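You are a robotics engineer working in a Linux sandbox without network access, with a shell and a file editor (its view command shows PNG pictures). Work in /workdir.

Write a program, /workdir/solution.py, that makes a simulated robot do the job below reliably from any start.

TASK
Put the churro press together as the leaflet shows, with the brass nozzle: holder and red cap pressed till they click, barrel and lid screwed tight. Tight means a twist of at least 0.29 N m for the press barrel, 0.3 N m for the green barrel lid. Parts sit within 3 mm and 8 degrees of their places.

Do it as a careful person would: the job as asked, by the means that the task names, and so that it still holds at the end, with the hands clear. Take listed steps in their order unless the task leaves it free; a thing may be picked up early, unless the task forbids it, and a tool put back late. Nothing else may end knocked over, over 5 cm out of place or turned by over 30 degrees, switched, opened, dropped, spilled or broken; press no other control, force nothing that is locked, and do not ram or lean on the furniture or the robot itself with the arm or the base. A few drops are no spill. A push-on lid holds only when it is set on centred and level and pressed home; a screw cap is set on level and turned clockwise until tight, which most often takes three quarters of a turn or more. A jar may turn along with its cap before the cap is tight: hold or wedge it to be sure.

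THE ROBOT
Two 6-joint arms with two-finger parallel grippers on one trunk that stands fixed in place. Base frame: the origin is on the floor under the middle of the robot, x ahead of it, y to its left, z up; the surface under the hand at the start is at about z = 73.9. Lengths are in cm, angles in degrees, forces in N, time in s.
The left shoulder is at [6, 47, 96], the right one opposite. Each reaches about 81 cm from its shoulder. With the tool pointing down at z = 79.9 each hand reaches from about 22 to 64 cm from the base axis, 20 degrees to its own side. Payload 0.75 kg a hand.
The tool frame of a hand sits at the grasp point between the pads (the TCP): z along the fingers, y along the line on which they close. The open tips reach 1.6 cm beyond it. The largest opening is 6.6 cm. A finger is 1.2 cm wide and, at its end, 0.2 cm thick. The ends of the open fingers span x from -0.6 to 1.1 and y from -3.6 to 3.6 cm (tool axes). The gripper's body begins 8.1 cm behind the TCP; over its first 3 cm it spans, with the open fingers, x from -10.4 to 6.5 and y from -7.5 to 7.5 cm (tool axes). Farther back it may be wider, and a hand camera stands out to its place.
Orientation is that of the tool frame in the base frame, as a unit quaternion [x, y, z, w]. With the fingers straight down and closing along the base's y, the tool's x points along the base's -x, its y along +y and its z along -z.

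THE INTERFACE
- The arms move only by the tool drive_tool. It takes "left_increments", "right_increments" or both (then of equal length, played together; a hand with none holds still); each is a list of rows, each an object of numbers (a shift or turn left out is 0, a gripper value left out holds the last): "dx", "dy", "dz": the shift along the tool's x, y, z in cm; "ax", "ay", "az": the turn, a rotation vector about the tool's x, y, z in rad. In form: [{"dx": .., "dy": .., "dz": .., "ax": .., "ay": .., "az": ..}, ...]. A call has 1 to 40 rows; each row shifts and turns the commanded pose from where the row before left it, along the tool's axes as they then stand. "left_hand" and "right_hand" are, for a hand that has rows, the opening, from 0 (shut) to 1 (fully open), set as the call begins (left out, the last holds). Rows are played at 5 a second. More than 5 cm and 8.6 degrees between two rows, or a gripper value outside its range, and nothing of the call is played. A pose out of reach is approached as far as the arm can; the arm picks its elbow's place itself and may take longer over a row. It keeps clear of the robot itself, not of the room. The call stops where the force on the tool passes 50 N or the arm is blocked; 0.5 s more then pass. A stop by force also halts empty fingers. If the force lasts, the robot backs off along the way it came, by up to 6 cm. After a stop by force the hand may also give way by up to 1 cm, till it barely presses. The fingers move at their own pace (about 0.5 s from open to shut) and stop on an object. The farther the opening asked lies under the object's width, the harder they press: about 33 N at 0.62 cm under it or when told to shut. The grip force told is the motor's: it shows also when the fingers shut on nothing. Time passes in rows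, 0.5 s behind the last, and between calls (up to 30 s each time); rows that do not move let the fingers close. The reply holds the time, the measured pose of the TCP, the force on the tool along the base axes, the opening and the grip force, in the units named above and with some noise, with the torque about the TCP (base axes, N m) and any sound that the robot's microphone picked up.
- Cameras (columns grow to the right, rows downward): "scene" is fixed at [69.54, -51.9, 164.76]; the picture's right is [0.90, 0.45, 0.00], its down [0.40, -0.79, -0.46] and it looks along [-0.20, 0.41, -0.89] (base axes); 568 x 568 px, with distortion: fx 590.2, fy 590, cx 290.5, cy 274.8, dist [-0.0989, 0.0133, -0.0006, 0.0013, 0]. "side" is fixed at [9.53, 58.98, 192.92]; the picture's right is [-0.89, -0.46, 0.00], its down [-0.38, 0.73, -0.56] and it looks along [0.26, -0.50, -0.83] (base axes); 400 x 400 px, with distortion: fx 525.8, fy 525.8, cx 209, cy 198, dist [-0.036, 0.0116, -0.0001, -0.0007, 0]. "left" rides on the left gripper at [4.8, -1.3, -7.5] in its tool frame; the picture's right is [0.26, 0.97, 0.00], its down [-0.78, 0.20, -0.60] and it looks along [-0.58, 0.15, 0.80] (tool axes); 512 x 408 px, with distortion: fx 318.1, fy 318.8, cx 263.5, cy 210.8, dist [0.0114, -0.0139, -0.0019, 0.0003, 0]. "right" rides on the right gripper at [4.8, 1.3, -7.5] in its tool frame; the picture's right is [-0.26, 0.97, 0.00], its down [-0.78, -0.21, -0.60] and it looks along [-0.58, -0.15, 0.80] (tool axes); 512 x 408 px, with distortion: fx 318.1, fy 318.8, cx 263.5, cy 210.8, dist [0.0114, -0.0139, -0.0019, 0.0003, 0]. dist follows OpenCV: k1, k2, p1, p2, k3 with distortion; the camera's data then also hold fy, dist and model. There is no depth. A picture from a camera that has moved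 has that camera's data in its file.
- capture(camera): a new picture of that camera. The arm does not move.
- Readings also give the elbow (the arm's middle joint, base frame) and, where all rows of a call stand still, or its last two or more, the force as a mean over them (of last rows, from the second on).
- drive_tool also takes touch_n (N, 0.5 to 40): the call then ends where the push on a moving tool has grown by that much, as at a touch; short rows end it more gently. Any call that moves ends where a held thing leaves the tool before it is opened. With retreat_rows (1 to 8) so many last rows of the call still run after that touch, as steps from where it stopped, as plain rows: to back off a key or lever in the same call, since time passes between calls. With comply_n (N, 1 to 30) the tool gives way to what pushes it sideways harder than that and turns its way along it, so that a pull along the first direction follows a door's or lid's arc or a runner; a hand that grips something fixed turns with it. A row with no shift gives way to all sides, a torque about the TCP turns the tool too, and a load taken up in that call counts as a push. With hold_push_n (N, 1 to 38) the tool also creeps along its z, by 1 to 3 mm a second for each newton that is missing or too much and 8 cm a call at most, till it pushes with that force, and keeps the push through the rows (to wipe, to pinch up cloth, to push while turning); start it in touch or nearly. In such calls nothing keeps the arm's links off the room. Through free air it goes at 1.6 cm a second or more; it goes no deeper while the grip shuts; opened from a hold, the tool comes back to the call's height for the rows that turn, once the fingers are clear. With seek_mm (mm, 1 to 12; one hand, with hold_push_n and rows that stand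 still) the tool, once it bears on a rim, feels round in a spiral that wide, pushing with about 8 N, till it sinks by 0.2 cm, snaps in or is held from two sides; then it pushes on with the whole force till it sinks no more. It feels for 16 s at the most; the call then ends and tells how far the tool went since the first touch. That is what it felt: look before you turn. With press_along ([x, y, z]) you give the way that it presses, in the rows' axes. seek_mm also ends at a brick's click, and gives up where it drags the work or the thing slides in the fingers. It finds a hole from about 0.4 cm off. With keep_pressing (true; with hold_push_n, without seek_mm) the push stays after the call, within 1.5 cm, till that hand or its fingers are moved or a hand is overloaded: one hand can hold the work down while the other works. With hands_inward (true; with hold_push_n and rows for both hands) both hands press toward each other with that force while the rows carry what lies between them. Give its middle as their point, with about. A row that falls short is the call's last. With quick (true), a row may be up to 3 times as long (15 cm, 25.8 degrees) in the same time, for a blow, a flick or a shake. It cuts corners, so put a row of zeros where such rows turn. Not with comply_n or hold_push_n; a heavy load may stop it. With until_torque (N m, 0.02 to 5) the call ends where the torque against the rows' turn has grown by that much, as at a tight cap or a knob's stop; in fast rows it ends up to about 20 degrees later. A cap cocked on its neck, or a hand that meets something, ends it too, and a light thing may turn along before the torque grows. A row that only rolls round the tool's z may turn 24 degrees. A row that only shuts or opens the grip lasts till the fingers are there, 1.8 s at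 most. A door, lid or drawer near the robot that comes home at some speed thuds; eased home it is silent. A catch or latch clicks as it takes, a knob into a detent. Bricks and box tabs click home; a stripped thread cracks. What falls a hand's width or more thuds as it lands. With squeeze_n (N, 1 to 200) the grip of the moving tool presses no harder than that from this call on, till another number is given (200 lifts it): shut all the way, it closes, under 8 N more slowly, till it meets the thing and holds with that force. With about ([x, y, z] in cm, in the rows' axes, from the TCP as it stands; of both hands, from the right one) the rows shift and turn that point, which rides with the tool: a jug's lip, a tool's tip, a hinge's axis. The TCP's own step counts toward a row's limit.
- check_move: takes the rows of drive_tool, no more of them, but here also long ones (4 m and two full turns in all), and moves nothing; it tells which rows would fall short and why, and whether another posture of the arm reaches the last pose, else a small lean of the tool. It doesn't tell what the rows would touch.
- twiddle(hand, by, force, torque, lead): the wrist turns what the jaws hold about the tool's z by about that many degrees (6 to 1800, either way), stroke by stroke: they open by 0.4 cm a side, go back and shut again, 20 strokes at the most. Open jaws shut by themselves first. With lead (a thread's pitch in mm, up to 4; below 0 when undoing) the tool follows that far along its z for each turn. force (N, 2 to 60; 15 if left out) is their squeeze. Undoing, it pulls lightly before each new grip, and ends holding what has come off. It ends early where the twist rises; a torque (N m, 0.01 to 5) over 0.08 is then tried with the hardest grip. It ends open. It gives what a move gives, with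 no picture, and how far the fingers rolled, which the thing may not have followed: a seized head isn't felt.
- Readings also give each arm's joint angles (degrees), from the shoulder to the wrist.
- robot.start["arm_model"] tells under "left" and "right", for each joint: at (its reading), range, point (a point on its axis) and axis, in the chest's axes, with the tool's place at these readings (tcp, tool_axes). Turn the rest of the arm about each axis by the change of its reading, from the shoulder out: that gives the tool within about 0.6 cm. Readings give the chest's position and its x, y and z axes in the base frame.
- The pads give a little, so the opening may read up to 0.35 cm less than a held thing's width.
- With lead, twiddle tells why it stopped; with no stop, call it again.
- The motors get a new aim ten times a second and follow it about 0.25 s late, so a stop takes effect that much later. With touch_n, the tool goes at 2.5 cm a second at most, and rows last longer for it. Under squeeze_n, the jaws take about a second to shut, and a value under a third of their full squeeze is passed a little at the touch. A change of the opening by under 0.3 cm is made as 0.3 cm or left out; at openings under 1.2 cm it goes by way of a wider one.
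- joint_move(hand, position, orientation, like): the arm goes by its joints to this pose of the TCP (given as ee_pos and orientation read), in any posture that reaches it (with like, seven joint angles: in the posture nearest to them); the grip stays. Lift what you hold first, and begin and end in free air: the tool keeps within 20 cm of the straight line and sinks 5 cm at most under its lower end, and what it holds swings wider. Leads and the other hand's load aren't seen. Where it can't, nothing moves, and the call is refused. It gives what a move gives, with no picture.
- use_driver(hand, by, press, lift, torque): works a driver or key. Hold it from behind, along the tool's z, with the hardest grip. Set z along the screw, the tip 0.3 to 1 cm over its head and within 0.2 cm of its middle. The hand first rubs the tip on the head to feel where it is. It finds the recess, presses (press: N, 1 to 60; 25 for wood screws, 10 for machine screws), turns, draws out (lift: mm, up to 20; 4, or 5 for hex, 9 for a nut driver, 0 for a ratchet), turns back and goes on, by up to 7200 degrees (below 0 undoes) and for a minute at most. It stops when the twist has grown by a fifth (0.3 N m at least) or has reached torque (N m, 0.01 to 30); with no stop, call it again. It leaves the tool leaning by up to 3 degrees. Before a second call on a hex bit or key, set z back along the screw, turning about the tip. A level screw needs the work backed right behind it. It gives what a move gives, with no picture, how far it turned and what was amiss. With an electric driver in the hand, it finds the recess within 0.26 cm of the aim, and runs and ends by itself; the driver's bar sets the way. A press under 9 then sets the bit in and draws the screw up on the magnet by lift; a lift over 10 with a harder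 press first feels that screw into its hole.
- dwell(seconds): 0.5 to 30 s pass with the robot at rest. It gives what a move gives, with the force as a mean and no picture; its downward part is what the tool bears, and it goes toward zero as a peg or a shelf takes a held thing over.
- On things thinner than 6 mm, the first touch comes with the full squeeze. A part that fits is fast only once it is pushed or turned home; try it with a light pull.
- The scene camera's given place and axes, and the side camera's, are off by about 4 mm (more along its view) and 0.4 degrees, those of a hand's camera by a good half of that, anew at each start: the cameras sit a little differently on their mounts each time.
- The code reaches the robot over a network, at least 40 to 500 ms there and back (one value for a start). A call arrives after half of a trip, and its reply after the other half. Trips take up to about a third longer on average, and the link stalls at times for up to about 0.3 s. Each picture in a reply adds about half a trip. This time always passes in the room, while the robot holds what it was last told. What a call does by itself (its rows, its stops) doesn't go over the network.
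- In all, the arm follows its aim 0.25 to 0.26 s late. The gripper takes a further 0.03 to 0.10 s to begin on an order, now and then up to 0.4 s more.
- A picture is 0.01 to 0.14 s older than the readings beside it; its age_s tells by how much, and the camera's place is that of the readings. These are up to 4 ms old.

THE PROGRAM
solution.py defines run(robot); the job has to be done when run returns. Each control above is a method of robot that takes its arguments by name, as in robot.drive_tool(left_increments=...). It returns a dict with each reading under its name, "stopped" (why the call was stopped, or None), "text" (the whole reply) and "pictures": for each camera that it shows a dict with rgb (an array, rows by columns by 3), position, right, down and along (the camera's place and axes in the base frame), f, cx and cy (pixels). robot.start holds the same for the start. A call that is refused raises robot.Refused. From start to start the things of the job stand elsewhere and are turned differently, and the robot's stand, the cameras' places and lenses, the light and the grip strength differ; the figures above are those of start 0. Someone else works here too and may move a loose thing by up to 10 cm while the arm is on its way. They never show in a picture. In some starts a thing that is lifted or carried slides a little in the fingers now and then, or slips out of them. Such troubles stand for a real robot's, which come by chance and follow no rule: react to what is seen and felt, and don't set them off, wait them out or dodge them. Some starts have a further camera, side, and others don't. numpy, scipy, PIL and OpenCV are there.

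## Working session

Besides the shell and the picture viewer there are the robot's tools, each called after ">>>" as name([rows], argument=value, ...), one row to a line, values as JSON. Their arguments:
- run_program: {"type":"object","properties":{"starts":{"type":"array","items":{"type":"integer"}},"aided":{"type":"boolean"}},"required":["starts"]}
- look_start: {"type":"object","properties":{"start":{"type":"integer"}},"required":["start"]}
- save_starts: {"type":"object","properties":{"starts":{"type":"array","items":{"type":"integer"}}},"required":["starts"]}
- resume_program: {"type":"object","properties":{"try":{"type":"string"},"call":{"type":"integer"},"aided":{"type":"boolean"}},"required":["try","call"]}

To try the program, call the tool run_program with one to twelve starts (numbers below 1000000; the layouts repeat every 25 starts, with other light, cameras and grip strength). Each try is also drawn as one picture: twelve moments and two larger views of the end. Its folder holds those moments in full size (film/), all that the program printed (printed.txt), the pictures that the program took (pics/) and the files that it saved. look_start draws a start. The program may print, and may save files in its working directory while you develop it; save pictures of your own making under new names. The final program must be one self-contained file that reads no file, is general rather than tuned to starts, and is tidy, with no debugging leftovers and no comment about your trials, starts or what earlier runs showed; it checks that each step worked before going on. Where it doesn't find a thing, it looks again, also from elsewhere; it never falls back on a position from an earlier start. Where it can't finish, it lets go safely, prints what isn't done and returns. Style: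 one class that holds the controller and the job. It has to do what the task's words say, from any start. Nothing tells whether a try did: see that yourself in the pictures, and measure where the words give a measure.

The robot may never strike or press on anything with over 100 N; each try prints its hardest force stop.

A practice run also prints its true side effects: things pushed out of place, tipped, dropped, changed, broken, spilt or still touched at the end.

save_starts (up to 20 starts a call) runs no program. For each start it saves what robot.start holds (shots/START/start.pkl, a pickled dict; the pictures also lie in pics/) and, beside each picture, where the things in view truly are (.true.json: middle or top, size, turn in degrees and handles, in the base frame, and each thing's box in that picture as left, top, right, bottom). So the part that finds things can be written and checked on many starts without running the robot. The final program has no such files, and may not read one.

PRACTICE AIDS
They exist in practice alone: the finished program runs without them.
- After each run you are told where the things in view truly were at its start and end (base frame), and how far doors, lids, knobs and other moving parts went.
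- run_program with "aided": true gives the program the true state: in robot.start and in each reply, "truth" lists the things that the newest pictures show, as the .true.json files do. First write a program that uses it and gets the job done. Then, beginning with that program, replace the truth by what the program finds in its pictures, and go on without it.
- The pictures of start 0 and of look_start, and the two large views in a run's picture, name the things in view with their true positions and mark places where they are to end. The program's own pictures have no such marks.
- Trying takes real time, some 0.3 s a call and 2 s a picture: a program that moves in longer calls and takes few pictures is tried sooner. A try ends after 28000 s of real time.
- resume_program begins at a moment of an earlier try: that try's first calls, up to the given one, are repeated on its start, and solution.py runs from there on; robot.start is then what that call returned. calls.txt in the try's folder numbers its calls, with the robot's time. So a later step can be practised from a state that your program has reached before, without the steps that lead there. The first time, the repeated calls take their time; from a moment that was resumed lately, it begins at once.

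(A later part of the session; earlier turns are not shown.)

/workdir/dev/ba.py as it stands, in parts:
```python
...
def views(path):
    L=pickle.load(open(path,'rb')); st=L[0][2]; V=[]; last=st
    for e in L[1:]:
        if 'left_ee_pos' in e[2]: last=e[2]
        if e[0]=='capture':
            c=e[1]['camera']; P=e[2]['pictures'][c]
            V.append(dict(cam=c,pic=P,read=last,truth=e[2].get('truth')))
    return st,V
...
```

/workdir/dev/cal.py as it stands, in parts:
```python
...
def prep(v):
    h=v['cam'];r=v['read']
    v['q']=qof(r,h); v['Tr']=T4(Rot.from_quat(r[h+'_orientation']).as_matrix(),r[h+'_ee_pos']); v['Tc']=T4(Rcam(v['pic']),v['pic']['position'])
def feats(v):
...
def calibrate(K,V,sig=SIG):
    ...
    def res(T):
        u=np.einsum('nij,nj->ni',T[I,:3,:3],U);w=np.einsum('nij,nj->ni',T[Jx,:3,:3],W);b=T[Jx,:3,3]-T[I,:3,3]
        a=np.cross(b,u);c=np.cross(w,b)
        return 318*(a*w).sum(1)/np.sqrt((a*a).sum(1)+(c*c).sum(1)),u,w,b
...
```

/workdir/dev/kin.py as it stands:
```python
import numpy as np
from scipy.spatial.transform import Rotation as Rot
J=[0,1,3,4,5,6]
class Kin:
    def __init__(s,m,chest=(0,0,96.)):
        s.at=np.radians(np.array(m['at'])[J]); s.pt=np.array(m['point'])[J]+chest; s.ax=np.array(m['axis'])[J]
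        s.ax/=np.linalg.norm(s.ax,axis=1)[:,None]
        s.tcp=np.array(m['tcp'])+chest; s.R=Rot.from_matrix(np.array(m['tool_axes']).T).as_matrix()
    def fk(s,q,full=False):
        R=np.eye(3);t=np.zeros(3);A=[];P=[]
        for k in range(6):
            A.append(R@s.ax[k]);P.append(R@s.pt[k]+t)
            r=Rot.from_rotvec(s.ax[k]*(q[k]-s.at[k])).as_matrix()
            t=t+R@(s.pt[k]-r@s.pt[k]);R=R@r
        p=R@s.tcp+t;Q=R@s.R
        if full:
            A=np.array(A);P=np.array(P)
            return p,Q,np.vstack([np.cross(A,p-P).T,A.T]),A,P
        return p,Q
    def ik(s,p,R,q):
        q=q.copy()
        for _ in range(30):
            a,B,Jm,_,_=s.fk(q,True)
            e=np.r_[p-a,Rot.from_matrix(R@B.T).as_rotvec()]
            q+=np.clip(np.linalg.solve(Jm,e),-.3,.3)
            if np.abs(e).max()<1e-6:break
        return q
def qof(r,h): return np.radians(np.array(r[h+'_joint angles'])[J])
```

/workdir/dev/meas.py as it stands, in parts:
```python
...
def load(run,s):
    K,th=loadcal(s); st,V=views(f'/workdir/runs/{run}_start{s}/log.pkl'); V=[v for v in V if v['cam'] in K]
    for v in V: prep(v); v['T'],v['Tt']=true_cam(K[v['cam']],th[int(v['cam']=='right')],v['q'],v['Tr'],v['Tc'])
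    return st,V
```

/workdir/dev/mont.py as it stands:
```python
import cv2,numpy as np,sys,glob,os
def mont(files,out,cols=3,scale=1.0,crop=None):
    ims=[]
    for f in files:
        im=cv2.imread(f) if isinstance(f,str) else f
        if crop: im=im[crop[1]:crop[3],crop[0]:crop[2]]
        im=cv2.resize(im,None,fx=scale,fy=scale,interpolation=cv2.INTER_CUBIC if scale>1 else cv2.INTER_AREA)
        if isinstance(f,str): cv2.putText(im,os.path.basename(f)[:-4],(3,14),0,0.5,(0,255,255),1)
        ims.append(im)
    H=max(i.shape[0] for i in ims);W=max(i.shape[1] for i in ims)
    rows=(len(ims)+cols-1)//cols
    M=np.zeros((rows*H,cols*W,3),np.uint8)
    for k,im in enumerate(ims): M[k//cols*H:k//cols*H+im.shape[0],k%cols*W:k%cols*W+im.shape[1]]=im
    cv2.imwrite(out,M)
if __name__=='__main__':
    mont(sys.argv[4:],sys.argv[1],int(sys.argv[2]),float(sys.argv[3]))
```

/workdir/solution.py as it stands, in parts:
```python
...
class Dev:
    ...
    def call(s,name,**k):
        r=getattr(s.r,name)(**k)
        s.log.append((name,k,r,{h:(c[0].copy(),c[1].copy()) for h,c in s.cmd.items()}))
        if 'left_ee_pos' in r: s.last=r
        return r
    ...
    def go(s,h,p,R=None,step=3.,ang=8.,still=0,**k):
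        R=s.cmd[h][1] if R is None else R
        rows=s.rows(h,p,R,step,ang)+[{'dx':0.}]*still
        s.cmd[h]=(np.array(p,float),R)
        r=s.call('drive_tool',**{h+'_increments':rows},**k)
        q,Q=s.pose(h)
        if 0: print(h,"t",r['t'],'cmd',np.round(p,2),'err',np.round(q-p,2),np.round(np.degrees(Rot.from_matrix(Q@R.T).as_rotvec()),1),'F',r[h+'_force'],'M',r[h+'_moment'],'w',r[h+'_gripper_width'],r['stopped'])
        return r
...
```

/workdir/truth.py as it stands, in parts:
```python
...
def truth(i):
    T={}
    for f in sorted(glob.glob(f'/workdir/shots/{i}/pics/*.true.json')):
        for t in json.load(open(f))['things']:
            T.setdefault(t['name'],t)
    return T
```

```bash
cd /workdir; python3 - <<'E'
import pickle,sys,numpy as np,glob
sys.path.insert(0,'dev')
from kin import *
np.set_printoptions(precision=2,suppress=True,linewidth=160)
L=pickle.load(open(sorted(glob.glob('runs/*_start0/log.pkl'))[-1],'rb'));st=L[0][2]
h='right';K=Kin(st['arm_model'][h]);P=np.array([33,-5,90.])
for e in L[3:52]:
    r=e[2];q=qof(r,h);qm=K.ik(np.array(r[h+'_ee_pos']),Rot.from_quat(r[h+'_orientation']).as_matrix(),q);qc=K.ik(*e[3][h],q)
    print(e[3][h][0]-P,np.array(r[h+'_ee_pos'])-P,np.degrees(qc-qm).round(1),r[h+'_force'])
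print([e[2][h+'_ee_pos'] for e in L[75:79]])
o=[np.linalg.norm(e[2][h+'_ee_pos']-e[4])*10 for e in L if len(e)==5]
print(np.array(o).reshape(-1,7))
E
```

```text
[0. 0. 0.] [0.45 0.03 0.31] [ 0.2 -0.2  0.9  0.7 -0.4  0.1] [0.4, 0.6, 3.7]
[0.  0.  0.2] [ 0.4  -0.04  0.21] [ 0.1 -0.3  0.5  0.7 -0.1  0.1] [2.3, 2.8, 1.9]
[0.  0.  0.4] [ 0.34 -0.1   0.19] [ 0.2 -0.4  0.3  0.6  0.   0. ] [2.1, 3.0, 0.8]
[0.  0.  0.6] [ 0.31 -0.19  0.2 ] [ 0.2 -0.5  0.1  0.7  0.1  0.1] [1.7, 2.3, 0.8]
[0.  0.  0.8] [ 0.23 -0.28  0.18] [ 0.1 -0.5 -0.3  0.7  0.2  0.1] [1.0, 0.8, -0.1]
[0. 0. 1.] [ 0.19 -0.36  0.21] [ 0.2 -0.7 -0.3  0.6  0.   0.1] [-0.9, -3.4, -1.9]
[0.  0.  1.2] [ 0.16 -0.41  0.38] [ 0.2 -0.7 -0.3  0.6 -0.1  0.2] [-3.4, -5.7, -3.3]
[0. 0. 1.] [ 0.19 -0.35  0.36] [ 0.2 -0.7 -0.   0.5 -0.3  0.2] [-0.3, -1.5, -1.0]
[0.  0.  0.8] [ 0.26 -0.27  0.36] [ 0.2 -0.5  0.1  0.6 -0.2  0. ] [-1.0, -1.3, -1.2]
[0.  0.  0.6] [ 0.29 -0.2   0.36] [ 0.2 -0.5  0.3  0.7 -0.4  0.1] [0.5, -0.2, 0.5]
[0.  0.  0.4] [ 0.37 -0.09  0.37] [ 0.2 -0.4  0.6  0.7 -0.4  0. ] [2.0, 2.0, 1.1]
[0.  0.  0.2] [ 0.4  -0.03  0.32] [ 0.2 -0.3  0.7  0.6 -0.4  0.1] [1.9, 2.4, 2.7]
[0. 0. 0.] [ 0.38 -0.07  0.17] [ 0.2 -0.2  0.6  0.6 -0.4  0.1] [2.0, 1.3, 2.6]
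[ 0.   0.  -0.2] [ 0.38 -0.02  0.04] [ 0.1 -0.   0.5  0.7 -0.2 -0. ] [1.6, 0.8, 3.5]
[ 0.   0.  -0.4] [ 0.41 -0.02 -0.15] [ 0.1 -0.1  0.6  0.7 -0.2 -0. ] [1.4, 2.1, 4.6]
[ 0.   0.  -0.6] [ 0.38 -0.04 -0.34] [ 0.1  0.   0.5  0.7 -0.2 -0. ] [2.0, 0.8, 3.7]
[ 0.   0.  -0.8] [ 0.4  -0.04 -0.48] [ 0.1  0.   0.6  0.7 -0.3 -0. ] [1.4, 1.0, 4.0]
[ 0.  0. -1.] [ 0.37 -0.05 -0.62] [ 0.1  0.1  0.5  0.7 -0.4 -0. ] [1.2, 2.0, 3.5]
[ 0.   0.  -1.2] [ 0.37 -0.04 -0.85] [ 0.1  0.2  0.3  0.7 -0.1 -0.1] [0.6, 0.9, 3.3]
[ 0.  0. -1.] [ 0.34 -0.08 -0.9 ] [ 0.1  0.   0.1  0.7  0.1 -0.1] [1.7, 2.0, 2.0]
[ 0.   0.  -0.8] [ 0.28 -0.21 -0.91] [ 0.1 -0.1 -0.1  0.8  0.   0. ] [-1.4, -2.9, 0.2]
[ 0.   0.  -0.6] [ 0.22 -0.27 -0.89] [ 0.1 -0.2 -0.2  0.7  0.1  0.1] [-2.0, -4.2, -0.1]
[ 0.   0.  -0.4] [ 0.17 -0.36 -0.89] [ 0.1 -0.3 -0.4  0.7  0.1  0.1] [-2.6, -4.1, -1.5]
[ 0.   0.  -0.2] [ 0.13 -0.44 -0.89] [ 0.2 -0.5 -0.5  0.6  0.   0.1] [-3.4, -5.8, -1.5]
[0. 0. 0.] [ 0.1  -0.48 -0.86] [ 0.2 -0.6 -0.6  0.6  0.1  0.1] [-1.8, -4.8, -2.7]
[0.2 0.  0. ] [ 0.12 -0.43 -0.7 ] [-0.  -0.4 -0.8  0.6  0.1 -0. ] [-3.7, -6.6, -2.4]
[0.4 0.  0. ] [ 0.28 -0.23 -0.4 ] [-0.3 -0.1 -0.6  0.7  0.1 -0.4] [-6.6, -9.1, -0.6]
[0.6 0.  0. ] [ 0.34 -0.11 -0.2 ] [-0.4  0.  -0.4  0.7 -0.1 -0.4] [-6.8, -9.8, -1.0]
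[0.8 0.  0. ] [ 0.59 -0.16 -0.24] [-0.4  0.  -0.5  0.7 -0.  -0.5] [-6.9, -9.7, -2.2]
[1. 0. 0.] [ 0.76 -0.12 -0.17] [-0.4  0.  -0.4  0.7 -0.1 -0.5] [-7.8, -10.4, -0.3]
[1.2 0.  0. ] [ 0.96 -0.1  -0.2 ] [-0.4 -0.  -0.4  0.7 -0.1 -0.5] [-7.7, -10.6, -1.2]
[1. 0. 0.] [ 0.98 -0.08 -0.21] [-0.2 -0.3  0.1  0.7 -0.3 -0.4] [-3.3, -4.0, 1.1]
[0.8 0.  0. ] [ 1.01 -0.07 -0.21] [-0.  -0.5  0.4  0.7 -0.3 -0.1] [0.9, 0.8, 1.0]
[0.6 0.  0. ] [ 0.99 -0.07 -0.31] [ 0.2 -0.7  0.7  0.7 -0.3  0. ] [3.7, 5.4, 2.0]
[0.4 0.  0. ] [ 0.94 -0.13 -0.44] [ 0.3 -1.   0.9  0.7 -0.4  0.2] [4.6, 6.0, 1.7]
[0.2 0.  0. ] [ 0.68 -0.26 -0.75] [ 0.4 -1.2  0.6  0.6 -0.3  0.4] [6.5, 9.2, -0.1]
[0. 0. 0.] [ 0.44 -0.15 -0.81] [ 0.3 -1.4  0.9  0.6 -0.4  0.2] [6.6, 9.4, 0.8]
[-0.2  0.   0. ] [ 0.14 -0.14 -1.03] [ 0.2 -1.6  0.7  0.6 -0.3  0.1] [7.8, 12.1, -0.5]
[-0.4  0.   0. ] [ 0.02 -0.2  -0.99] [ 0.3 -1.5  0.7  0.6 -0.3  0.3] [8.4, 11.5, -0.9]
[-0.6  0.   0. ] [-0.2  -0.14 -1.02] [ 0.2 -1.6  0.8  0.6 -0.3  0.2] [7.2, 11.8, -1.6]
[-0.8  0.   0. ] [-0.46 -0.13 -0.94] [ 0.2 -1.5  0.8  0.6 -0.4  0.1] [8.0, 11.0, -0.9]
[-1.  0.  0.] [-0.65 -0.11 -0.99] [ 0.1 -1.6  0.7  0.7 -0.2 -0. ] [7.8, 10.6, -1.4]
[-1.2  0.   0. ] [-0.85 -0.27 -1.06] [ 0.3 -1.4  0.2  0.6 -0.   0.1] [7.4, 12.0, -0.9]
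[-1.  0.  0.] [-0.86 -0.28 -1.07] [ 0.1 -1.1 -0.2  0.6  0.1 -0.1] [3.9, 5.1, -1.8]
[-0.8  0.   0. ] [-0.88 -0.31 -1.04] [-0.1 -1.  -0.4  0.6  0.1 -0.3] [-2.6, -4.4, -3.2]
[-0.6  0.   0. ] [-0.81 -0.24 -0.89] [-0.3 -0.7 -0.6  0.7  0.2 -0.5] [-4.4, -5.7, -3.1]
[-0.4  0.   0. ] [-0.59 -0.23 -0.73] [-0.3 -0.5 -0.5  0.6  0.1 -0.4] [-4.6, -6.9, -1.4]
[-0.2  0.   0. ] [-0.47 -0.19 -0.56] [-0.4 -0.3 -0.6  0.6  0.1 -0.4] [-5.8, -7.9, -2.4]
[0. 0. 0.] [-0.29 -0.19 -0.45] [-0.4 -0.1 -0.7  0.6  0.1 -0.4] [-6.8, -8.3, -0.9]
[[33.33, -5.44, 89.77], [33.33, -5.41, 89.73], [33.33, -5.41, 89.73], [33.33, -5.41, 89.73]]
[[0.81 2.99 2.4  4.07 5.08 2.24 2.33]
 [2.11 5.71 5.45 1.3  1.97 3.39 4.11]
 [1.55 3.29 3.6  4.56 1.6  1.8  1.79]
 [5.83 6.75 1.61 2.91 0.89 0.94 1.89]
 [0.61 1.3  2.48 3.08 3.05 2.07 2.66]
 [1.7  3.89 3.94 4.69 3.94 0.82 1.78]
 [0.57 2.72 3.23 4.31 4.22 2.96 2.81]
 [0.94 3.76 4.02 3.7  1.41 1.62 1.62]]
```

```bash
mkdir -p /workdir/src; cd /workdir; cat > src/00_head.py <<'E'
"""Puts the churro press together. Lengths are in cm, angles in radians, poses are 4x4 matrices."""
import itertools
from types import SimpleNamespace

import cv2
import numpy as np
from scipy.spatial.transform import Rotation

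DEG = np.pi / 180
X, Y, Z = np.eye(3)
HANDS = ("left", "right")
OTHER = {"left": "right", "right": "left"}
SIDE = {"left": 1, "right": -1}

# The arm: link lengths, joint ranges, and the band of friction within which a joint doesn't follow its motor.
UPPER_ARM, FOREARM, WRIST_TO_TCP, FULL_OPENING = np.array([5.955, 0, 30]), 30.0, 19.975, 6.6
JOINT_LOW = np.array([-170, -100, 17, -165, -100, -168]) * DEG
JOINT_HIGH = np.array([170, 66, 170, 165, 121, 168]) * DEG
FRICTION_BAND = np.array([0.33, 0.55, 0.65, 0.35, 0.22, 0.35]) * DEG

# Spread of what is calibrated for each arm: joint offsets, the camera's shift and turn on its mount,
# the shoulder's shift and lean, and the sag of three links for each N m.
ERROR_SPREAD = np.r_[[2.5 * DEG] * 6, [0.25] * 3, [0.3 * DEG] * 3, [0.06] * 3, [0.1 * DEG] * 2, [0.1 * DEG] * 3]
E
cat > src/10_geom.py <<'E'


def unit(v):
    v = np.asarray(v, float)
    return v / np.maximum(np.linalg.norm(v, axis=-1, keepdims=True), 1e-12)


def rotation(vector):
    return cv2.Rodrigues(np.asarray(vector, float))[0]


def rotation_vector(matrix):
    return Rotation.from_matrix(matrix).as_rotvec()


def turn_onto(a, b):
    """The least rotation that takes the unit vector a to b."""
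    axis = np.cross(a, b)
    return rotation(unit(axis if np.linalg.norm(axis) > 1e-9 else np.cross(a, [0.6, 0.8, 0.01])) * angle_between(a, b))


def angle_between(a, b):
    return np.arctan2(np.linalg.norm(np.cross(a, b)), np.dot(a, b))


def wrap(angle):
    return (angle + np.pi) % (2 * np.pi) - np.pi


def heading(angle):
    return np.array([np.cos(angle), np.sin(angle), 0])


def frame(position=(0, 0, 0), axes=np.eye(3)):
    pose = np.eye(4)
    pose[:3, :3], pose[:3, 3] = axes, position
    return pose


def inverse(pose):
    return frame(-pose[:3, :3].T @ pose[:3, 3], pose[:3, :3].T)


def carry(pose, points):
    return np.asarray(points, float) @ pose[:3, :3].T + pose[:3, 3]


def shifted(pose, shift):
    return frame(pose[:3, 3] + shift, pose[:3, :3])


def tool_axes(yaw, lean=0.0, toward=None):
    """Fingers down, the camera looking toward yaw; then the fingers lean toward the given heading."""
    toward = yaw if toward is None else toward
    return rotation(np.cross(heading(toward), Z) * lean) @ rotation(Z * yaw) @ np.diag([-1.0, 1, -1])


class Setback(Exception):
    """A step didn't go as planned."""
E
cat > src/20_arm.py <<'E'


class ChurroPress:
    """The controller of both arms, the sight, and the job."""

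    def __init__(self, robot):
        self.robot, self.state = robot, robot.start
        self.shoulder = {h: np.array(robot.start["arm_model"][h]["point"][1]) + 96 * Z for h in HANDS}
        self.error = {h: np.zeros(len(ERROR_SPREAD)) for h in HANDS}
        self.aim = {h: self.reading(h) for h in HANDS}
        self.lag = {h: np.stack([np.zeros(6), FRICTION_BAND], 1) for h in HANDS}
        self.lag_doubt = {h: np.tile(np.diag([0.5 * DEG, 0.12 * DEG]) ** 2, (6, 1, 1)) for h in HANDS}
        self.table = 74.0
        self.views, self.matches = [], []
        self.things, self.held = {}, {h: None for h in HANDS}
        self.start_job()

    # ------------------------------------------------------------------ kinematics

    def links(self, hand, q):
        """The tool's pose, and each joint's axis and a point on it."""
        turn, point, axes, points = np.eye(3), self.shoulder[hand], [], []
        reaches = (0 * Z, UPPER_ARM, 0 * Z, FOREARM * Z, 0 * Z, WRIST_TO_TCP * Z)
        for angle, axis, reach in zip(q, (Z, Y, Y, Z, Y, Z), reaches):
            axes.append(turn @ axis)
            points.append(point)
            turn = turn @ rotation(axis * angle)
            point = point + turn @ reach
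        return frame(point, turn), np.array(axes), np.array(points)

    def forward(self, hand, q):
        return self.links(hand, q)[0]

    def solve(self, hand, pose, near):
        """Joint angles for a pose, unwrapped to lie next to the given ones; an overstretched elbow is straight."""
        x, y, z = pose[:3, 3] - WRIST_TO_TCP * pose[:3, 2] - self.shoulder[hand]
        upper, crook = np.linalg.norm(UPPER_ARM), np.arctan2(UPPER_ARM[0], UPPER_ARM[2])
        bend = np.arccos(np.clip((x * x + y * y + z * z - upper ** 2 - FOREARM ** 2) / (2 * upper * FOREARM), -1, 1))
        waist = np.arctan2(y, x)
        pitch = np.arctan2(np.hypot(x, y), z) - np.arctan2(FOREARM * np.sin(bend), upper + FOREARM * np.cos(bend))
        rest = rotation(-Y * (pitch + bend)) @ rotation(-Z * waist) @ pose[:3, :3]
        wrist = np.array([np.arctan2(rest[1, 2], rest[0, 2]), np.arccos(np.clip(rest[2, 2], -1, 1)),
                          np.arctan2(rest[2, 1], -rest[2, 0])])
        if abs(wrap(wrist[0] - near[3])) > np.pi / 2:
            wrist = wrist * [1, -1, 1] + [np.pi, 0, np.pi]
        return near + wrap(np.r_[waist, pitch - crook, bend + crook, wrist] - near)

    def joints(self, hand):
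        mirror = -SIDE[hand]
        return np.array(self.state[hand + "_joint angles"])[[0, 1, 3, 4, 5, 6]] * DEG * [mirror, 1, 1, mirror, 1, mirror]

    def reading(self, hand):
        return frame(self.state[hand + "_ee_pos"], Rotation.from_quat(self.state[hand + "_orientation"]).as_matrix())

    def correction(self, hand, q, error=None):
        """The transform that takes the tool's pose as the motors tell it to its true pose."""
        error = self.error[hand] if error is None else error
        pose, axes, points = self.links(hand, q)
        masses = ((0.8, 0.3 * points[1] + 0.7 * points[2]), (0.9, (points[2] + points[4]) / 2),
                  (1.0, points[4] + 8 * pose[:3, 2]))
        sag = np.zeros(6)
        for joint, link in ((1, 0), (2, 1), (3, 2), (4, 2)):
            lever = sum(mass * (place - points[joint]) for mass, place in masses[link:])
            sag[joint] = error[17 + link] * 0.098 * (lever[0] * axes[joint][1] - lever[1] * axes[joint][0])
        lean = rotation([error[15], error[16], 0])
        mount = frame(points[0] - lean @ points[0] + error[12:15], lean)
        return mount @ self.forward(hand, q + error[:6] + sag) @ inverse(pose)

    def tool(self, hand):
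        """The tool's true pose."""
        return self.correction(hand, self.joints(hand)) @ self.reading(hand)

    def motor_angles(self, hand, pose, near):
        """The joint readings at which the tool truly has this pose."""
        q = self.solve(hand, pose, near + self.error[hand][:6]) - self.error[hand][:6]
        return self.solve(hand, inverse(self.correction(hand, q)) @ pose, q)

    @staticmethod
    def joint_margin(q):
        """How far the joints are from their limits and from a straight wrist."""
        return min(np.min(q - JOINT_LOW), np.min(JOINT_HIGH - q), q[4] - 8 * DEG)

    def posture(self, hand, pose):
        """Joint angles for a pose, with the wrist bent the usual way."""
        q = self.solve(hand, pose, np.zeros(6))
        q = q if q[4] > 0 else wrap(q * [1, 1, 1, 1, -1, 1] + [0, 0, 0, np.pi, 0, np.pi])
        return q - self.error[hand][:6]

    def reaches(self, hand, pose, margin=0.0):
        return self.joint_margin(self.posture(hand, pose)) > margin

    # ------------------------------------------------------------------ motion

    def call(self, name, **arguments):
        reply = getattr(self.robot, name)(**arguments)
        if "left_ee_pos" in reply:
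            self.state = reply
        return reply

    def drive(self, hand, aims, **options):
        """Plays one row for each commanded pose, in calls of 40 rows. Tells why it stopped, if it did."""
        for first in range(0, len(aims), 40):
            rows = []
            for aim in aims[first:first + 40]:
                step = inverse(self.aim[hand]) @ aim
                values = np.r_[step[:3, 3], rotation_vector(step[:3, :3])].round(6).tolist()
                rows.append(dict(zip(("dx", "dy", "dz", "ax", "ay", "az"), values)))
                self.aim[hand] = aim
            stopped = self.call("drive_tool", **{hand + "_increments": rows}, **options)["stopped"]
            if stopped or "hold_push_n" in options:
                self.lose_aim(hand)
                return stopped
        return None

    def lose_aim(self, hand):
        """After a stop, or a call that steers by itself, the commanded pose is known only to lie near the tool."""
        q = self.solve(hand, self.reading(hand), self.joints(hand))
        self.aim[hand] = self.forward(hand, q + self.lag[hand][:, 0])
        self.lag_doubt[hand][:, 0, 0] += (0.7 * DEG) ** 2

    def line(self, hand, goal, speed, start=None):
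        """Joint angles along a straight way to the goal, rolling the way round that the wrist allows."""
        start, near = (self.tool(hand), self.joints(hand)) if start is None else (start, self.posture(hand, start))
        lean = rotation_vector(turn_onto(start[:3, 2], goal[:3, 2]))
        roll = rotation_vector((rotation(lean) @ start[:3, :3]).T @ goal[:3, :3])[2]
        shift = goal[:3, 3] - start[:3, 3]
        for spin in (roll, roll - np.copysign(2 * np.pi, roll)):
            count = max(np.linalg.norm(shift) / (0.2 * speed), np.hypot(np.linalg.norm(lean), spin) / (7 * DEG), 1)
            path = [near]
            for s in np.linspace(0, 1, int(np.ceil(count)) + 1)[1:]:
                axes = rotation(lean * s) @ start[:3, :3] @ rotation(Z * spin * s)
                path.append(self.motor_angles(hand, frame(start[:3, 3] + shift * s, axes), path[-1]))
            if min(self.joint_margin(q) for q in path[1:]) > min(-2.5 * DEG, self.joint_margin(near) - DEG):
                return path[1:]
        raise Setback(f"the {hand} arm can't reach {goal[:3, 3].round(1)}")

    def follow(self, hand, path, **options):
        """Follows joint angles, each motor leading its joint by as much as the friction holds it back."""
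        begin = self.solve(hand, self.reading(hand), self.joints(hand))
        lead = self.solve(hand, self.aim[hand], begin) - begin
        (bias, band), way, mark, aims = self.lag[hand].T, np.zeros(6), begin, []
        for q in path:
            moved = np.abs(q - mark) > np.array([0.04, 0.04, 0.06, 0.12, 0.1, 0.25]) * DEG
            way, mark = np.where(moved, np.sign(q - mark), way), np.where(moved, q, mark)
            lead = np.where(way == 0, np.clip(lead, bias - 0.7 * band, bias + 0.7 * band), bias + way * band)
            if not aims and len(path) > 1:
                aims.append(self.forward(hand, begin + lead))
            aims.append(self.forward(hand, q + lead))
        stopped = self.drive(hand, self.in_rows(self.aim[hand], aims), **options)
        if not stopped and "hold_push_n" not in options:
            self.learn_lag(hand, begin, way)
        return stopped

    @staticmethod
    def in_rows(start, aims):
        """The same poses, with more between them where a step would be too long for one row."""
        poses = []
        for aim in aims:
            shift, turn = aim[:3, 3] - start[:3, 3], rotation_vector(start[:3, :3].T @ aim[:3, :3])
            count = int(max(np.linalg.norm(shift) / 4.9, np.linalg.norm(turn) / (8.5 * DEG))) + 1
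            poses += [frame(start[:3, 3] + shift * s, start[:3, :3] @ rotation(turn * s))
                      for s in np.arange(1, count + 1) / count]
            start = aim
        return poses

    def learn_lag(self, hand, begin, way):
        """A Kalman filter for each joint's sag and friction, fed with how far it came to rest off its motor's aim."""
        q = self.solve(hand, self.reading(hand), self.joints(hand))
        lead, lag, doubt = self.solve(hand, self.aim[hand], q) - q, self.lag[hand], self.lag_doubt[hand]
        doubt[:, 0, 0] += (0.05 * DEG) ** 2 + (0.02 * np.linalg.norm(q - begin)) ** 2
        doubt[:, 1, 1] += (0.02 * DEG) ** 2
        for j in np.flatnonzero(way):
            row = np.array([1, way[j]])
            miss = lead[j] - row @ lag[j]
            gain = doubt[j] @ row / (row @ doubt[j] @ row + (0.06 * DEG) ** 2)
            lag[j] += gain * miss
            doubt[j] -= np.outer(gain, row @ doubt[j])
        lag[:, 1] = np.clip(lag[:, 1], 0.4 * FRICTION_BAND, 1.8 * FRICTION_BAND)

    def move(self, hand, *goals, speed=20.0, **options):
        """Goes through the poses in straight lines and eases into the last. A stop is a setback unless a touch is asked."""
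        path, start = [], None
        for goal in goals:
            path += self.line(hand, goal, speed, start)
            start = goal
        if speed > 4 and len(path) > 1:
            path[-1:] = [path[-1] + (path[-2] - path[-1]) * rest for rest in (0.35, 0.08, 0)]
        stopped = self.follow(hand, path, **options)
        if stopped and "touch_n" not in options:
            raise Setback(f"the {hand} arm stopped: {stopped}")
        return stopped

    def miss(self, hand, goal, point=(0, 0, 0)):
        """Where a point in the tool's frame should be, less where it is."""
        return carry(goal, point) - carry(self.tool(hand), point)

    def settle(self, hand, goal, within=0.07, point=(0, 0, 0), along=Z, tries=7):
        """Corrects the pose till the point is in place: closely across the given direction, loosely along it."""
        for _ in range(tries):
            miss = self.miss(hand, goal, point)
            turn = np.linalg.norm(rotation_vector(self.tool(hand)[:3, :3].T @ goal[:3, :3]))
            if np.linalg.norm(miss - 0.6 * along * (miss @ along)) < within and turn < max(0.6, 8 * within) * DEG:
                break
            self.move(hand, goal, speed=1.5)

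    def grip(self, hand, opening, squeeze=200, wait=3):
        """Sets the opening, in cm, and tells the opening that is reached."""
        self.drive(hand, [self.aim[hand]] * wait, squeeze_n=squeeze,
                   **{hand + "_hand": float(np.clip(opening / FULL_OPENING, 0, 1))})
        return self.opening(hand)

    def opening(self, hand):
        return self.state[hand + "_gripper_width"]

    def park(self, hand):
        now = self.tool(hand)
        rest = frame([27, 36 * SIDE[hand], self.table + 30], tool_axes(-25 * DEG * SIDE[hand]))
        if np.linalg.norm(now[:3, 3] - rest[:3, 3]) > 3:
            self.move(hand, rest)

    # ------------------------------------------------------------------ pictures and calibration

    def look(self, hand):
        """A picture of a hand's camera, with the arm's readings."""
        picture = self.call("capture", camera=hand)["pictures"][hand]
        axes = Rotation.from_matrix(np.c_[picture["right"], picture["down"], picture["along"]]).as_matrix()
        view = SimpleNamespace(
            hand=hand, rgb=np.asarray(picture["rgb"]), q=self.joints(hand), opening=self.opening(hand),
            read_tool=self.reading(hand), read_camera=frame(picture["position"], axes),
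            lens=np.array([[picture["f"], 0, picture["cx"]], [0, picture["fy"], picture["cy"]], [0, 0, 1]]),
            distortion=np.array(picture["dist"], float))
        view.camera, view.tool = self.true_poses(view)
        return view

    def true_poses(self, view, error=None):
        error = self.error[view.hand] if error is None else error
        tool = self.correction(view.hand, view.q, error) @ view.read_tool
        mount = inverse(view.read_tool) @ view.read_camera
        return tool @ frame(mount[:3, 3] + error[6:9], rotation(error[9:12]) @ mount[:3, :3]), tool

    @staticmethod
    def project(view, points):
        """Pixels of points; those behind the camera or far to its side land outside the picture."""
        local = (points - view.camera[:3, 3]) @ view.camera[:3, :3]
        depth = np.maximum(local[..., 2], 1e-3)
        x, y = np.clip(local[..., 0] / depth, -1.4, 1.4), np.clip(local[..., 1] / depth, -1.4, 1.4)
        k1, k2, p1, p2 = view.distortion[:4]
        r = x * x + y * y
        scale = 1 + r * (k1 + k2 * r)
        return np.stack([(x * scale + 2 * p1 * x * y + p2 * (r + 2 * x * x)) * view.lens[0, 0] + view.lens[0, 2],
                         (y * scale + 2 * p2 * x * y + p1 * (r + 2 * y * y)) * view.lens[1, 1] + view.lens[1, 2]], -1)

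    @staticmethod
    def rays(view, pixels):
        """Directions of pixels in the camera's own frame."""
        flat = cv2.undistortPoints(np.asarray(pixels, float).reshape(-1, 1, 2), view.lens, view.distortion)[:, 0]
        return unit(np.c_[flat, np.ones(len(flat))])

    def add_to_calibration(self, view):
        """Matches the view's features with those of the views before it."""
        grey = cv2.cvtColor(view.rgb, cv2.COLOR_RGB2GRAY)
        lit = cv2.erode((cv2.blur(grey, (9, 9)) > 40).astype(np.uint8), np.ones((5, 5)))
        points, marks = cv2.SIFT_create(1200, contrastThreshold=0.012).detectAndCompute(grey, lit)
        if len(points) < 20:
            return
        view.marks = np.sqrt(marks / marks.sum(1, keepdims=True)).astype(np.float32)
        view.rays = self.rays(view, np.array([p.pt for p in points]) - 0.25)
        for index, other in enumerate(self.views):
            likeness, rows = view.marks @ other.marks.T, np.arange(len(view.marks))
            best = likeness.argmax(1)
            first, mutual = likeness[rows, best], likeness.argmax(0)[best] == rows
            likeness[rows, best] = 0
            pairs = np.flatnonzero(mutual & (1 - first < 0.6 * (1 - likeness.max(1))))
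            if len(pairs) < 10 or np.linalg.norm(view.camera[:3, 3] - other.camera[:3, 3]) < 2:
                continue
            a, b = view.rays[pairs], other.rays[best[pairs]]
            keep = cv2.findEssentialMat(a[:, :2] / a[:, 2:], b[:, :2] / b[:, 2:], np.eye(3), cv2.RANSAC, 0.99, 0.005)[1]
            if keep is not None and keep.sum() >= 10:
                keep = keep.ravel() > 0
                self.matches.append(np.c_[np.tile([len(self.views), index], (keep.sum(), 1)), a[keep], b[keep]])
        self.views.append(view)

    def calibrate(self):
        """Finds each arm's errors such that matched rays meet, and the table's height from where they meet."""
        if len(self.matches) < 12:
            raise Setback("the pictures share too few features to calibrate the arms")
        matches = np.vstack(self.matches)
        one, two = matches[:, :2].T.astype(int)
        arm = np.array([HANDS.index(view.hand) for view in self.views])
        errors, size = np.array([self.error[h] for h in HANDS]), len(ERROR_SPREAD)

        def cameras(values):
            return np.array([self.true_poses(view, values[a])[0] for view, a in zip(self.views, arm)])

        def misses(poses):
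            u = np.einsum("nij,nj->ni", poses[one, :3, :3], matches[:, 2:5])
            v = np.einsum("nij,nj->ni", poses[two, :3, :3], matches[:, 5:8])
            base = poses[two, :3, 3] - poses[one, :3, 3]
            a, b, across = np.cross(base, u), np.cross(v, base), np.cross(u, v)
            pixels = 318 * (a * v).sum(1) / np.sqrt((a * a).sum(1) + (b * b).sum(1))
            points = poses[one, :3, 3] - u * ((b * across).sum(1) / ((across * across).sum(1) + 1e-9))[:, None]
            return pixels, points, np.linalg.norm(across, axis=1)

        for step, scale in enumerate((20, 10, 5, 2.5, 1.2, 0.7, 0.5, 0.5, 0.5, 0.5, 0.5)):
            poses = cameras(errors)
            pixels, points, parallax = misses(poses)
            if step in (0, 3, 6):
                slopes, rises = np.zeros((2, len(pixels), 2, size))
                for k in range(size):
                    nudged = cameras(errors + 0.01 * ERROR_SPREAD * (np.arange(size) == k))
                    for a in (0, 1):
                        changed = misses(np.where((arm == a)[:, None, None], nudged, poses))
                        slopes[:, a, k], rises[:, a, k] = 100 * (changed[0] - pixels), 100 * (changed[1] - points)[:, 2]
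                slopes, rises = slopes.reshape(len(pixels), -1), rises.reshape(len(pixels), -1)
            weight = 1 / (1 + (pixels / scale) ** 2) / (2 * scale) ** 2
            normal = slopes.T @ (slopes * weight[:, None]) + np.eye(2 * size)
            gradient = slopes.T @ (weight * pixels) + (errors / ERROR_SPREAD).ravel()
            if step >= 7:
                sound = (np.abs(pixels) < 0.7) & (parallax > 0.2)
                self.table = self.lowest_level(points[sound, 2])
                level = sound & (np.abs(points[:, 2] - self.table) < 0.25)
                rise, height = rises[level] - rises[level].mean(0), points[level, 2] - points[level, 2].mean()
                normal, gradient = normal + rise.T @ rise / 0.3 ** 2, gradient + rise.T @ height / 0.3 ** 2
            errors = errors - np.linalg.solve(normal, gradient).reshape(2, size) * ERROR_SPREAD
        if np.median(np.abs(pixels)) > 0.6:
            raise Setback("the calibration of the arms doesn't fit the pictures")
        self.error = dict(zip(HANDS, errors))
        for view in self.views:
            view.camera, view.tool = self.true_poses(view)
        pixels, points, parallax = misses(cameras(errors))
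        self.cloud = points[(np.abs(pixels) < 0.7) & (parallax > 0.2)]
        self.table = self.lowest_level(self.cloud[:, 2])

    @staticmethod
    def lowest_level(heights):
        """The lowest height near the table's at which many points lie."""
        levels = np.arange(71, 77, 0.02)
        count = np.exp(-0.5 * ((heights[:, None] - levels) / 0.08) ** 2).sum(0)
        peaks = np.flatnonzero((count > 0.3 * count.max()) & (count >= np.roll(count, -1)))
        return levels[peaks[0]]

    def survey(self):
        """Both hands look the table over from varied postures, which also calibrates them."""
        stations = ((30, 44, 30, 15, -10, 0), (36, 30, 31, -50, -20, -60), (45, 42, 28, 70, 0, 0),
                    (44, 26, 27, 25, 20, 90), (33, 14, 29, -20, -12, -40), (43, 8, 24, -80, 22, -40),
                    (31, 4, 27, 35, 15, -80), (26, 16, 23, -110, 18, 30), (28, 28, 26, -5, -22, 20))
        for hand in HANDS:
            self.move(hand, shifted(self.tool(hand), Z * max(104 - self.tool(hand)[2, 3], 0)))
            self.grip(hand, 0, wait=1)
            self.park(hand)
        for hand in HANDS:
            for x, y, height, yaw, lean, toward in stations:
                side = SIDE[hand]
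                axes = tool_axes(side * yaw * DEG, lean * DEG, side * toward * DEG)
                self.move(hand, frame([x, side * y, self.table + height], axes))
                self.add_to_calibration(self.look(hand))
            self.park(hand)
        self.calibrate()
E
cat > dev/devtail.py <<'E'


import pickle, os, time, traceback, sys
class Dev(ChurroPress):
    def __init__(s, robot):
        s.ncall=0; s.saved=[]; s.logf=open('dev.txt','a'); s.truth={}
        s.note_truth(robot.start)
        ChurroPress.__init__(s, robot)
    def start_job(s):
        if hasattr(ChurroPress,'start_job'): ChurroPress.start_job(s)
    def note_truth(s,r):
        for t in r.get('truth',[]) or []: s.truth[t['name']]=t
    def p(s,*a):
        np.set_printoptions(precision=2,suppress=True,linewidth=200)
        print('[%d %.0fs]'%(s.ncall,s.state['t']),*[round(float(x),2) if isinstance(x,(float,np.floating)) else x for x in a],file=s.logf,flush=True)
    def call(s,name,**k):
        r=ChurroPress.call(s,name,**k); s.ncall+=1; s.note_truth(r)
        if name!='capture':
            extra=[l for l in r['text'].split('\n') if l and not l.startswith(('t:','left_','right_','chest','left joints','right joints'))]
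            if extra: s.p('   >>',name,{a:b for a,b in k.items() if 'increments' not in a},extra)
        return r
    def look(s,hand):
        v=ChurroPress.look(s,hand); v.n=s.ncall; v.truth=dict(s.truth); v.tag=getattr(s,'tag',''); s.saved.append(v); return v
    def checkpoint(s,name=''):
        pickle.dump({k:v for k,v in s.__dict__.items() if k not in('robot','logf','saved')},open(f'ck_{s.ncall}.pkl','wb')); s.p('CHECKPOINT',name)
    def restore(s,path):
        st=s.state; s.__dict__.update(pickle.load(open(path,'rb'))); s.state=st
    def finish(s):
        V=[SimpleNamespace(**{k:x for k,x in v.__dict__.items() if k in('hand','rgb','q','opening','read_tool','read_camera','lens','distortion','camera','tool','n','truth','tag')}) for v in s.saved]
        pickle.dump((V,dict(table=s.table,error=s.error,shoulder=s.shoulder,cloud=getattr(s,'cloud',None))),open('views.pkl','wb'))
    def T(s,name):
        t=s.truth[[n for n in s.truth if name in n][0]]; return np.array(t['centre']),t['yaw']*DEG,t['tilt']
    def F(s,h): return np.array(s.state[h+'_force']),np.array(s.state[h+'_moment'])
def run(robot):
    d=Dev(robot)
    try: experiment(d)
    except Exception: traceback.print_exc(); d.p(traceback.format_exc())
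    finally: d.finish()
E
cat > mk.sh <<'E'
#!/bin/sh
cd /workdir; cat src/[0-8]*.py dev/devtail.py "$@" > solution.py; python3 -m py_compile solution.py
E
chmod +x mk.sh
cat > dev/e4.py <<'E'
def experiment(d):
    d.survey(); d.p('table',d.table,d.truth['green press stand']['foot_top_z'],{h:np.r_[e[:6]/DEG,e[6:9]] for h,e in d.error.items()},len(d.cloud)); d.checkpoint()
    h='right'; rng=np.random.default_rng(0); P=np.array([32,-6,90.])
    for k in range(10):
        G=frame(P+rng.uniform(-3,3,3),tool_axes(rng.uniform(-1,1.5)))
        d.move(h,shifted(G,5*Z),G); o=[]
        for i in range(5):
            m=d.miss(h,G); o.append((np.hypot(*m[:2])*10,m[2]*10)); d.move(h,G,speed=1.5)
        G=shifted(G,-2*Z); d.move(h,G,speed=1.5); m=d.miss(h,G); o.append((np.hypot(*m[:2])*10,m[2]*10))
        d.p(np.array(o).T.round(1).tolist())
    d.p(d.lag[h].T/DEG)
    for o in (6.6,4,2,0): d.grip(h,o); d.look(h)
E
./mk.sh dev/e4.py
```

```text
(no output)
```

>>> run_program(starts=[0], aided=true)

```text
start 0: the program ran to its end; ended at 210 s after 122 calls; force stops 0; side effects: none; picture: runs/007_start0/film.png
truly, at the start (base frame, cm): green press stand middle [51.1, -4.9, 78.3], turned -89.0 degrees; drip pan middle [51.0, 27.7, 75.9], turned -87.0 degrees; brass star nozzle middle [55.9, 10.4, 76.9], turned -100.0 degrees; red seal ring middle [42.8, 22.1, 75.0], turned -87.0 degrees; plunger middle [61.0, -28.7, 81.4], turned -77.0 degrees; wooden palm disc middle [57.3, -38.7, 75.3], turned -110.0 degrees; nozzle holder middle [47.0, -19.6, 76.2], turned -86.0 degrees; press barrel middle [57.9, -18.9, 80.3], turned -86.0 degrees; green barrel lid middle [47.6, -28.6, 75.6], turned -86.0 degrees; red end cap middle [39.5, -36.3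, 74.7], turned -8.0 degrees; plain steel nozzle middle [47.1, 14.1, 77.1], turned -87.0 degrees; nozzle tray middle [49.7, 20.8, 76.2], turned -87.0 degrees; plunger tray middle [53.1, -28.7, 74.5], turned -86.0 degrees; red napkin middle [62.8, -56.5, 76.4], its own corners [[54.2, -50.7, 74.0], [55.4, -61.0, 74.0], [63.2, -66.1, 71.8], [73.3, -48.4, 74.0]], 29% lying open
truly, at the end (base frame, cm): green press stand middle [51.1, -4.9, 78.3], turned -89.0 degrees; drip pan middle [51.0, 27.7, 75.9], turned -87.0 degrees; brass star nozzle middle [55.9, 10.4, 76.9], turned -100.0 degrees; red seal ring middle [42.8, 22.1, 75.0], turned -87.0 degrees; plunger middle [61.0, -28.7, 81.4], turned -77.0 degrees; wooden palm disc middle [57.3, -38.7, 75.3], turned -110.0 degrees; nozzle holder middle [47.0, -19.6, 76.2], turned -86.0 degrees; press barrel middle [57.9, -18.9, 80.3], turned -86.0 degrees; green barrel lid middle [47.6, -28.6, 75.6], turned -86.0 degrees; red end cap middle [39.5, -36.3, 74.7], turned -8.0 degrees; plain steel nozzle middle [47.1, 14.1, 77.1], turned -87.0 degrees; nozzle tray middle [49.7, 20.8, 76.2], turned -87.0 degrees; plunger tray middle [53.1, -28.7, 74.5], turned -86.0 degrees; small teal t-shirt middle [57.9, 47.0, 77.7], its own corners (two of the hem, then the upper outer ends) [[51.3, 46.5, 74.5], [56.0, 47.1, 74.5], [61.7, 38.3, 75.2], [52.8, 51.8, 74.4]], the middle of its top edge [67.1, 45.3, 74.5], 18% lying open; white washing tub middle [57.8, 46.3, 76.4], turned -87.0 degrees
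```

```bash
cd /workdir; R=$(ls -d runs/*_start0 | tail -1); cat $R/dev.txt; python3 dev/mont.py pics/a.png 5 0.6 $(ls $R/pics/*.png | tail -n +5)
```

```text
[44 94s] table 74.16 [73.9, 82.6] {'left': array([ 0.33, -1.  ,  0.77, -1.77, -0.17, -0.62, -0.63, -0.22,  0.2 ]), 'right': array([-1.05, -0.9 ,  0.7 ,  2.62,  1.19,  0.37, -0.2 , -0.02,  0.21])} 1065
[44 94s] CHECKPOINT 
[51 106s] [[1.6, 1.1, 0.9, 0.7, 1.0, 1.3], [3.4, 4.0, 0.5, 0.0, -0.6, -0.8]]
[58 118s] [[0.9, 0.2, 1.4, 0.7, 0.6, 0.6], [2.3, -0.0, -0.6, 0.6, -0.8, 0.6]]
[65 130s] [[2.5, 0.5, 0.8, 0.4, 0.5, 1.4], [0.2, 1.0, -1.0, 0.0, 0.1, 0.3]]
[72 140s] [[1.1, 0.5, 0.1, 0.6, 0.4, 1.6], [-1.3, -0.4, -0.4, 1.2, 1.0, 2.3]]
[79 150s] [[1.7, 1.8, 1.7, 1.0, 1.7, 1.0], [-0.7, 1.0, -0.2, -0.5, 0.0, -1.1]]
[86 162s] [[3.3, 2.7, 3.1, 0.9, 0.3, 1.0], [-0.0, -1.6, -0.7, 1.4, -0.3, -0.8]]
[93 172s] [[2.6, 1.0, 1.7, 1.2, 0.6, 1.1], [-0.5, 2.4, -1.0, -0.7, 0.8, 0.1]]
[100 183s] [[1.1, 1.5, 0.6, 0.4, 0.4, 0.6], [0.5, 0.3, 0.1, 0.1, 0.2, -0.4]]
[107 192s] [[2.5, 1.4, 1.0, 0.9, 0.1, 0.9], [0.5, -1.3, -0.6, 0.5, 0.1, 0.4]]
[114 202s] [[0.4, 1.2, 0.4, 0.6, 0.8, 0.3], [0.8, 0.5, -2.3, -1.2, 0.5, 3.0]]
[114 202s] [[-0.16 -1.11  0.3   0.81 -0.21 -0.48]
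 [ 0.33  0.8   0.52  0.16  0.09  0.36]]
```

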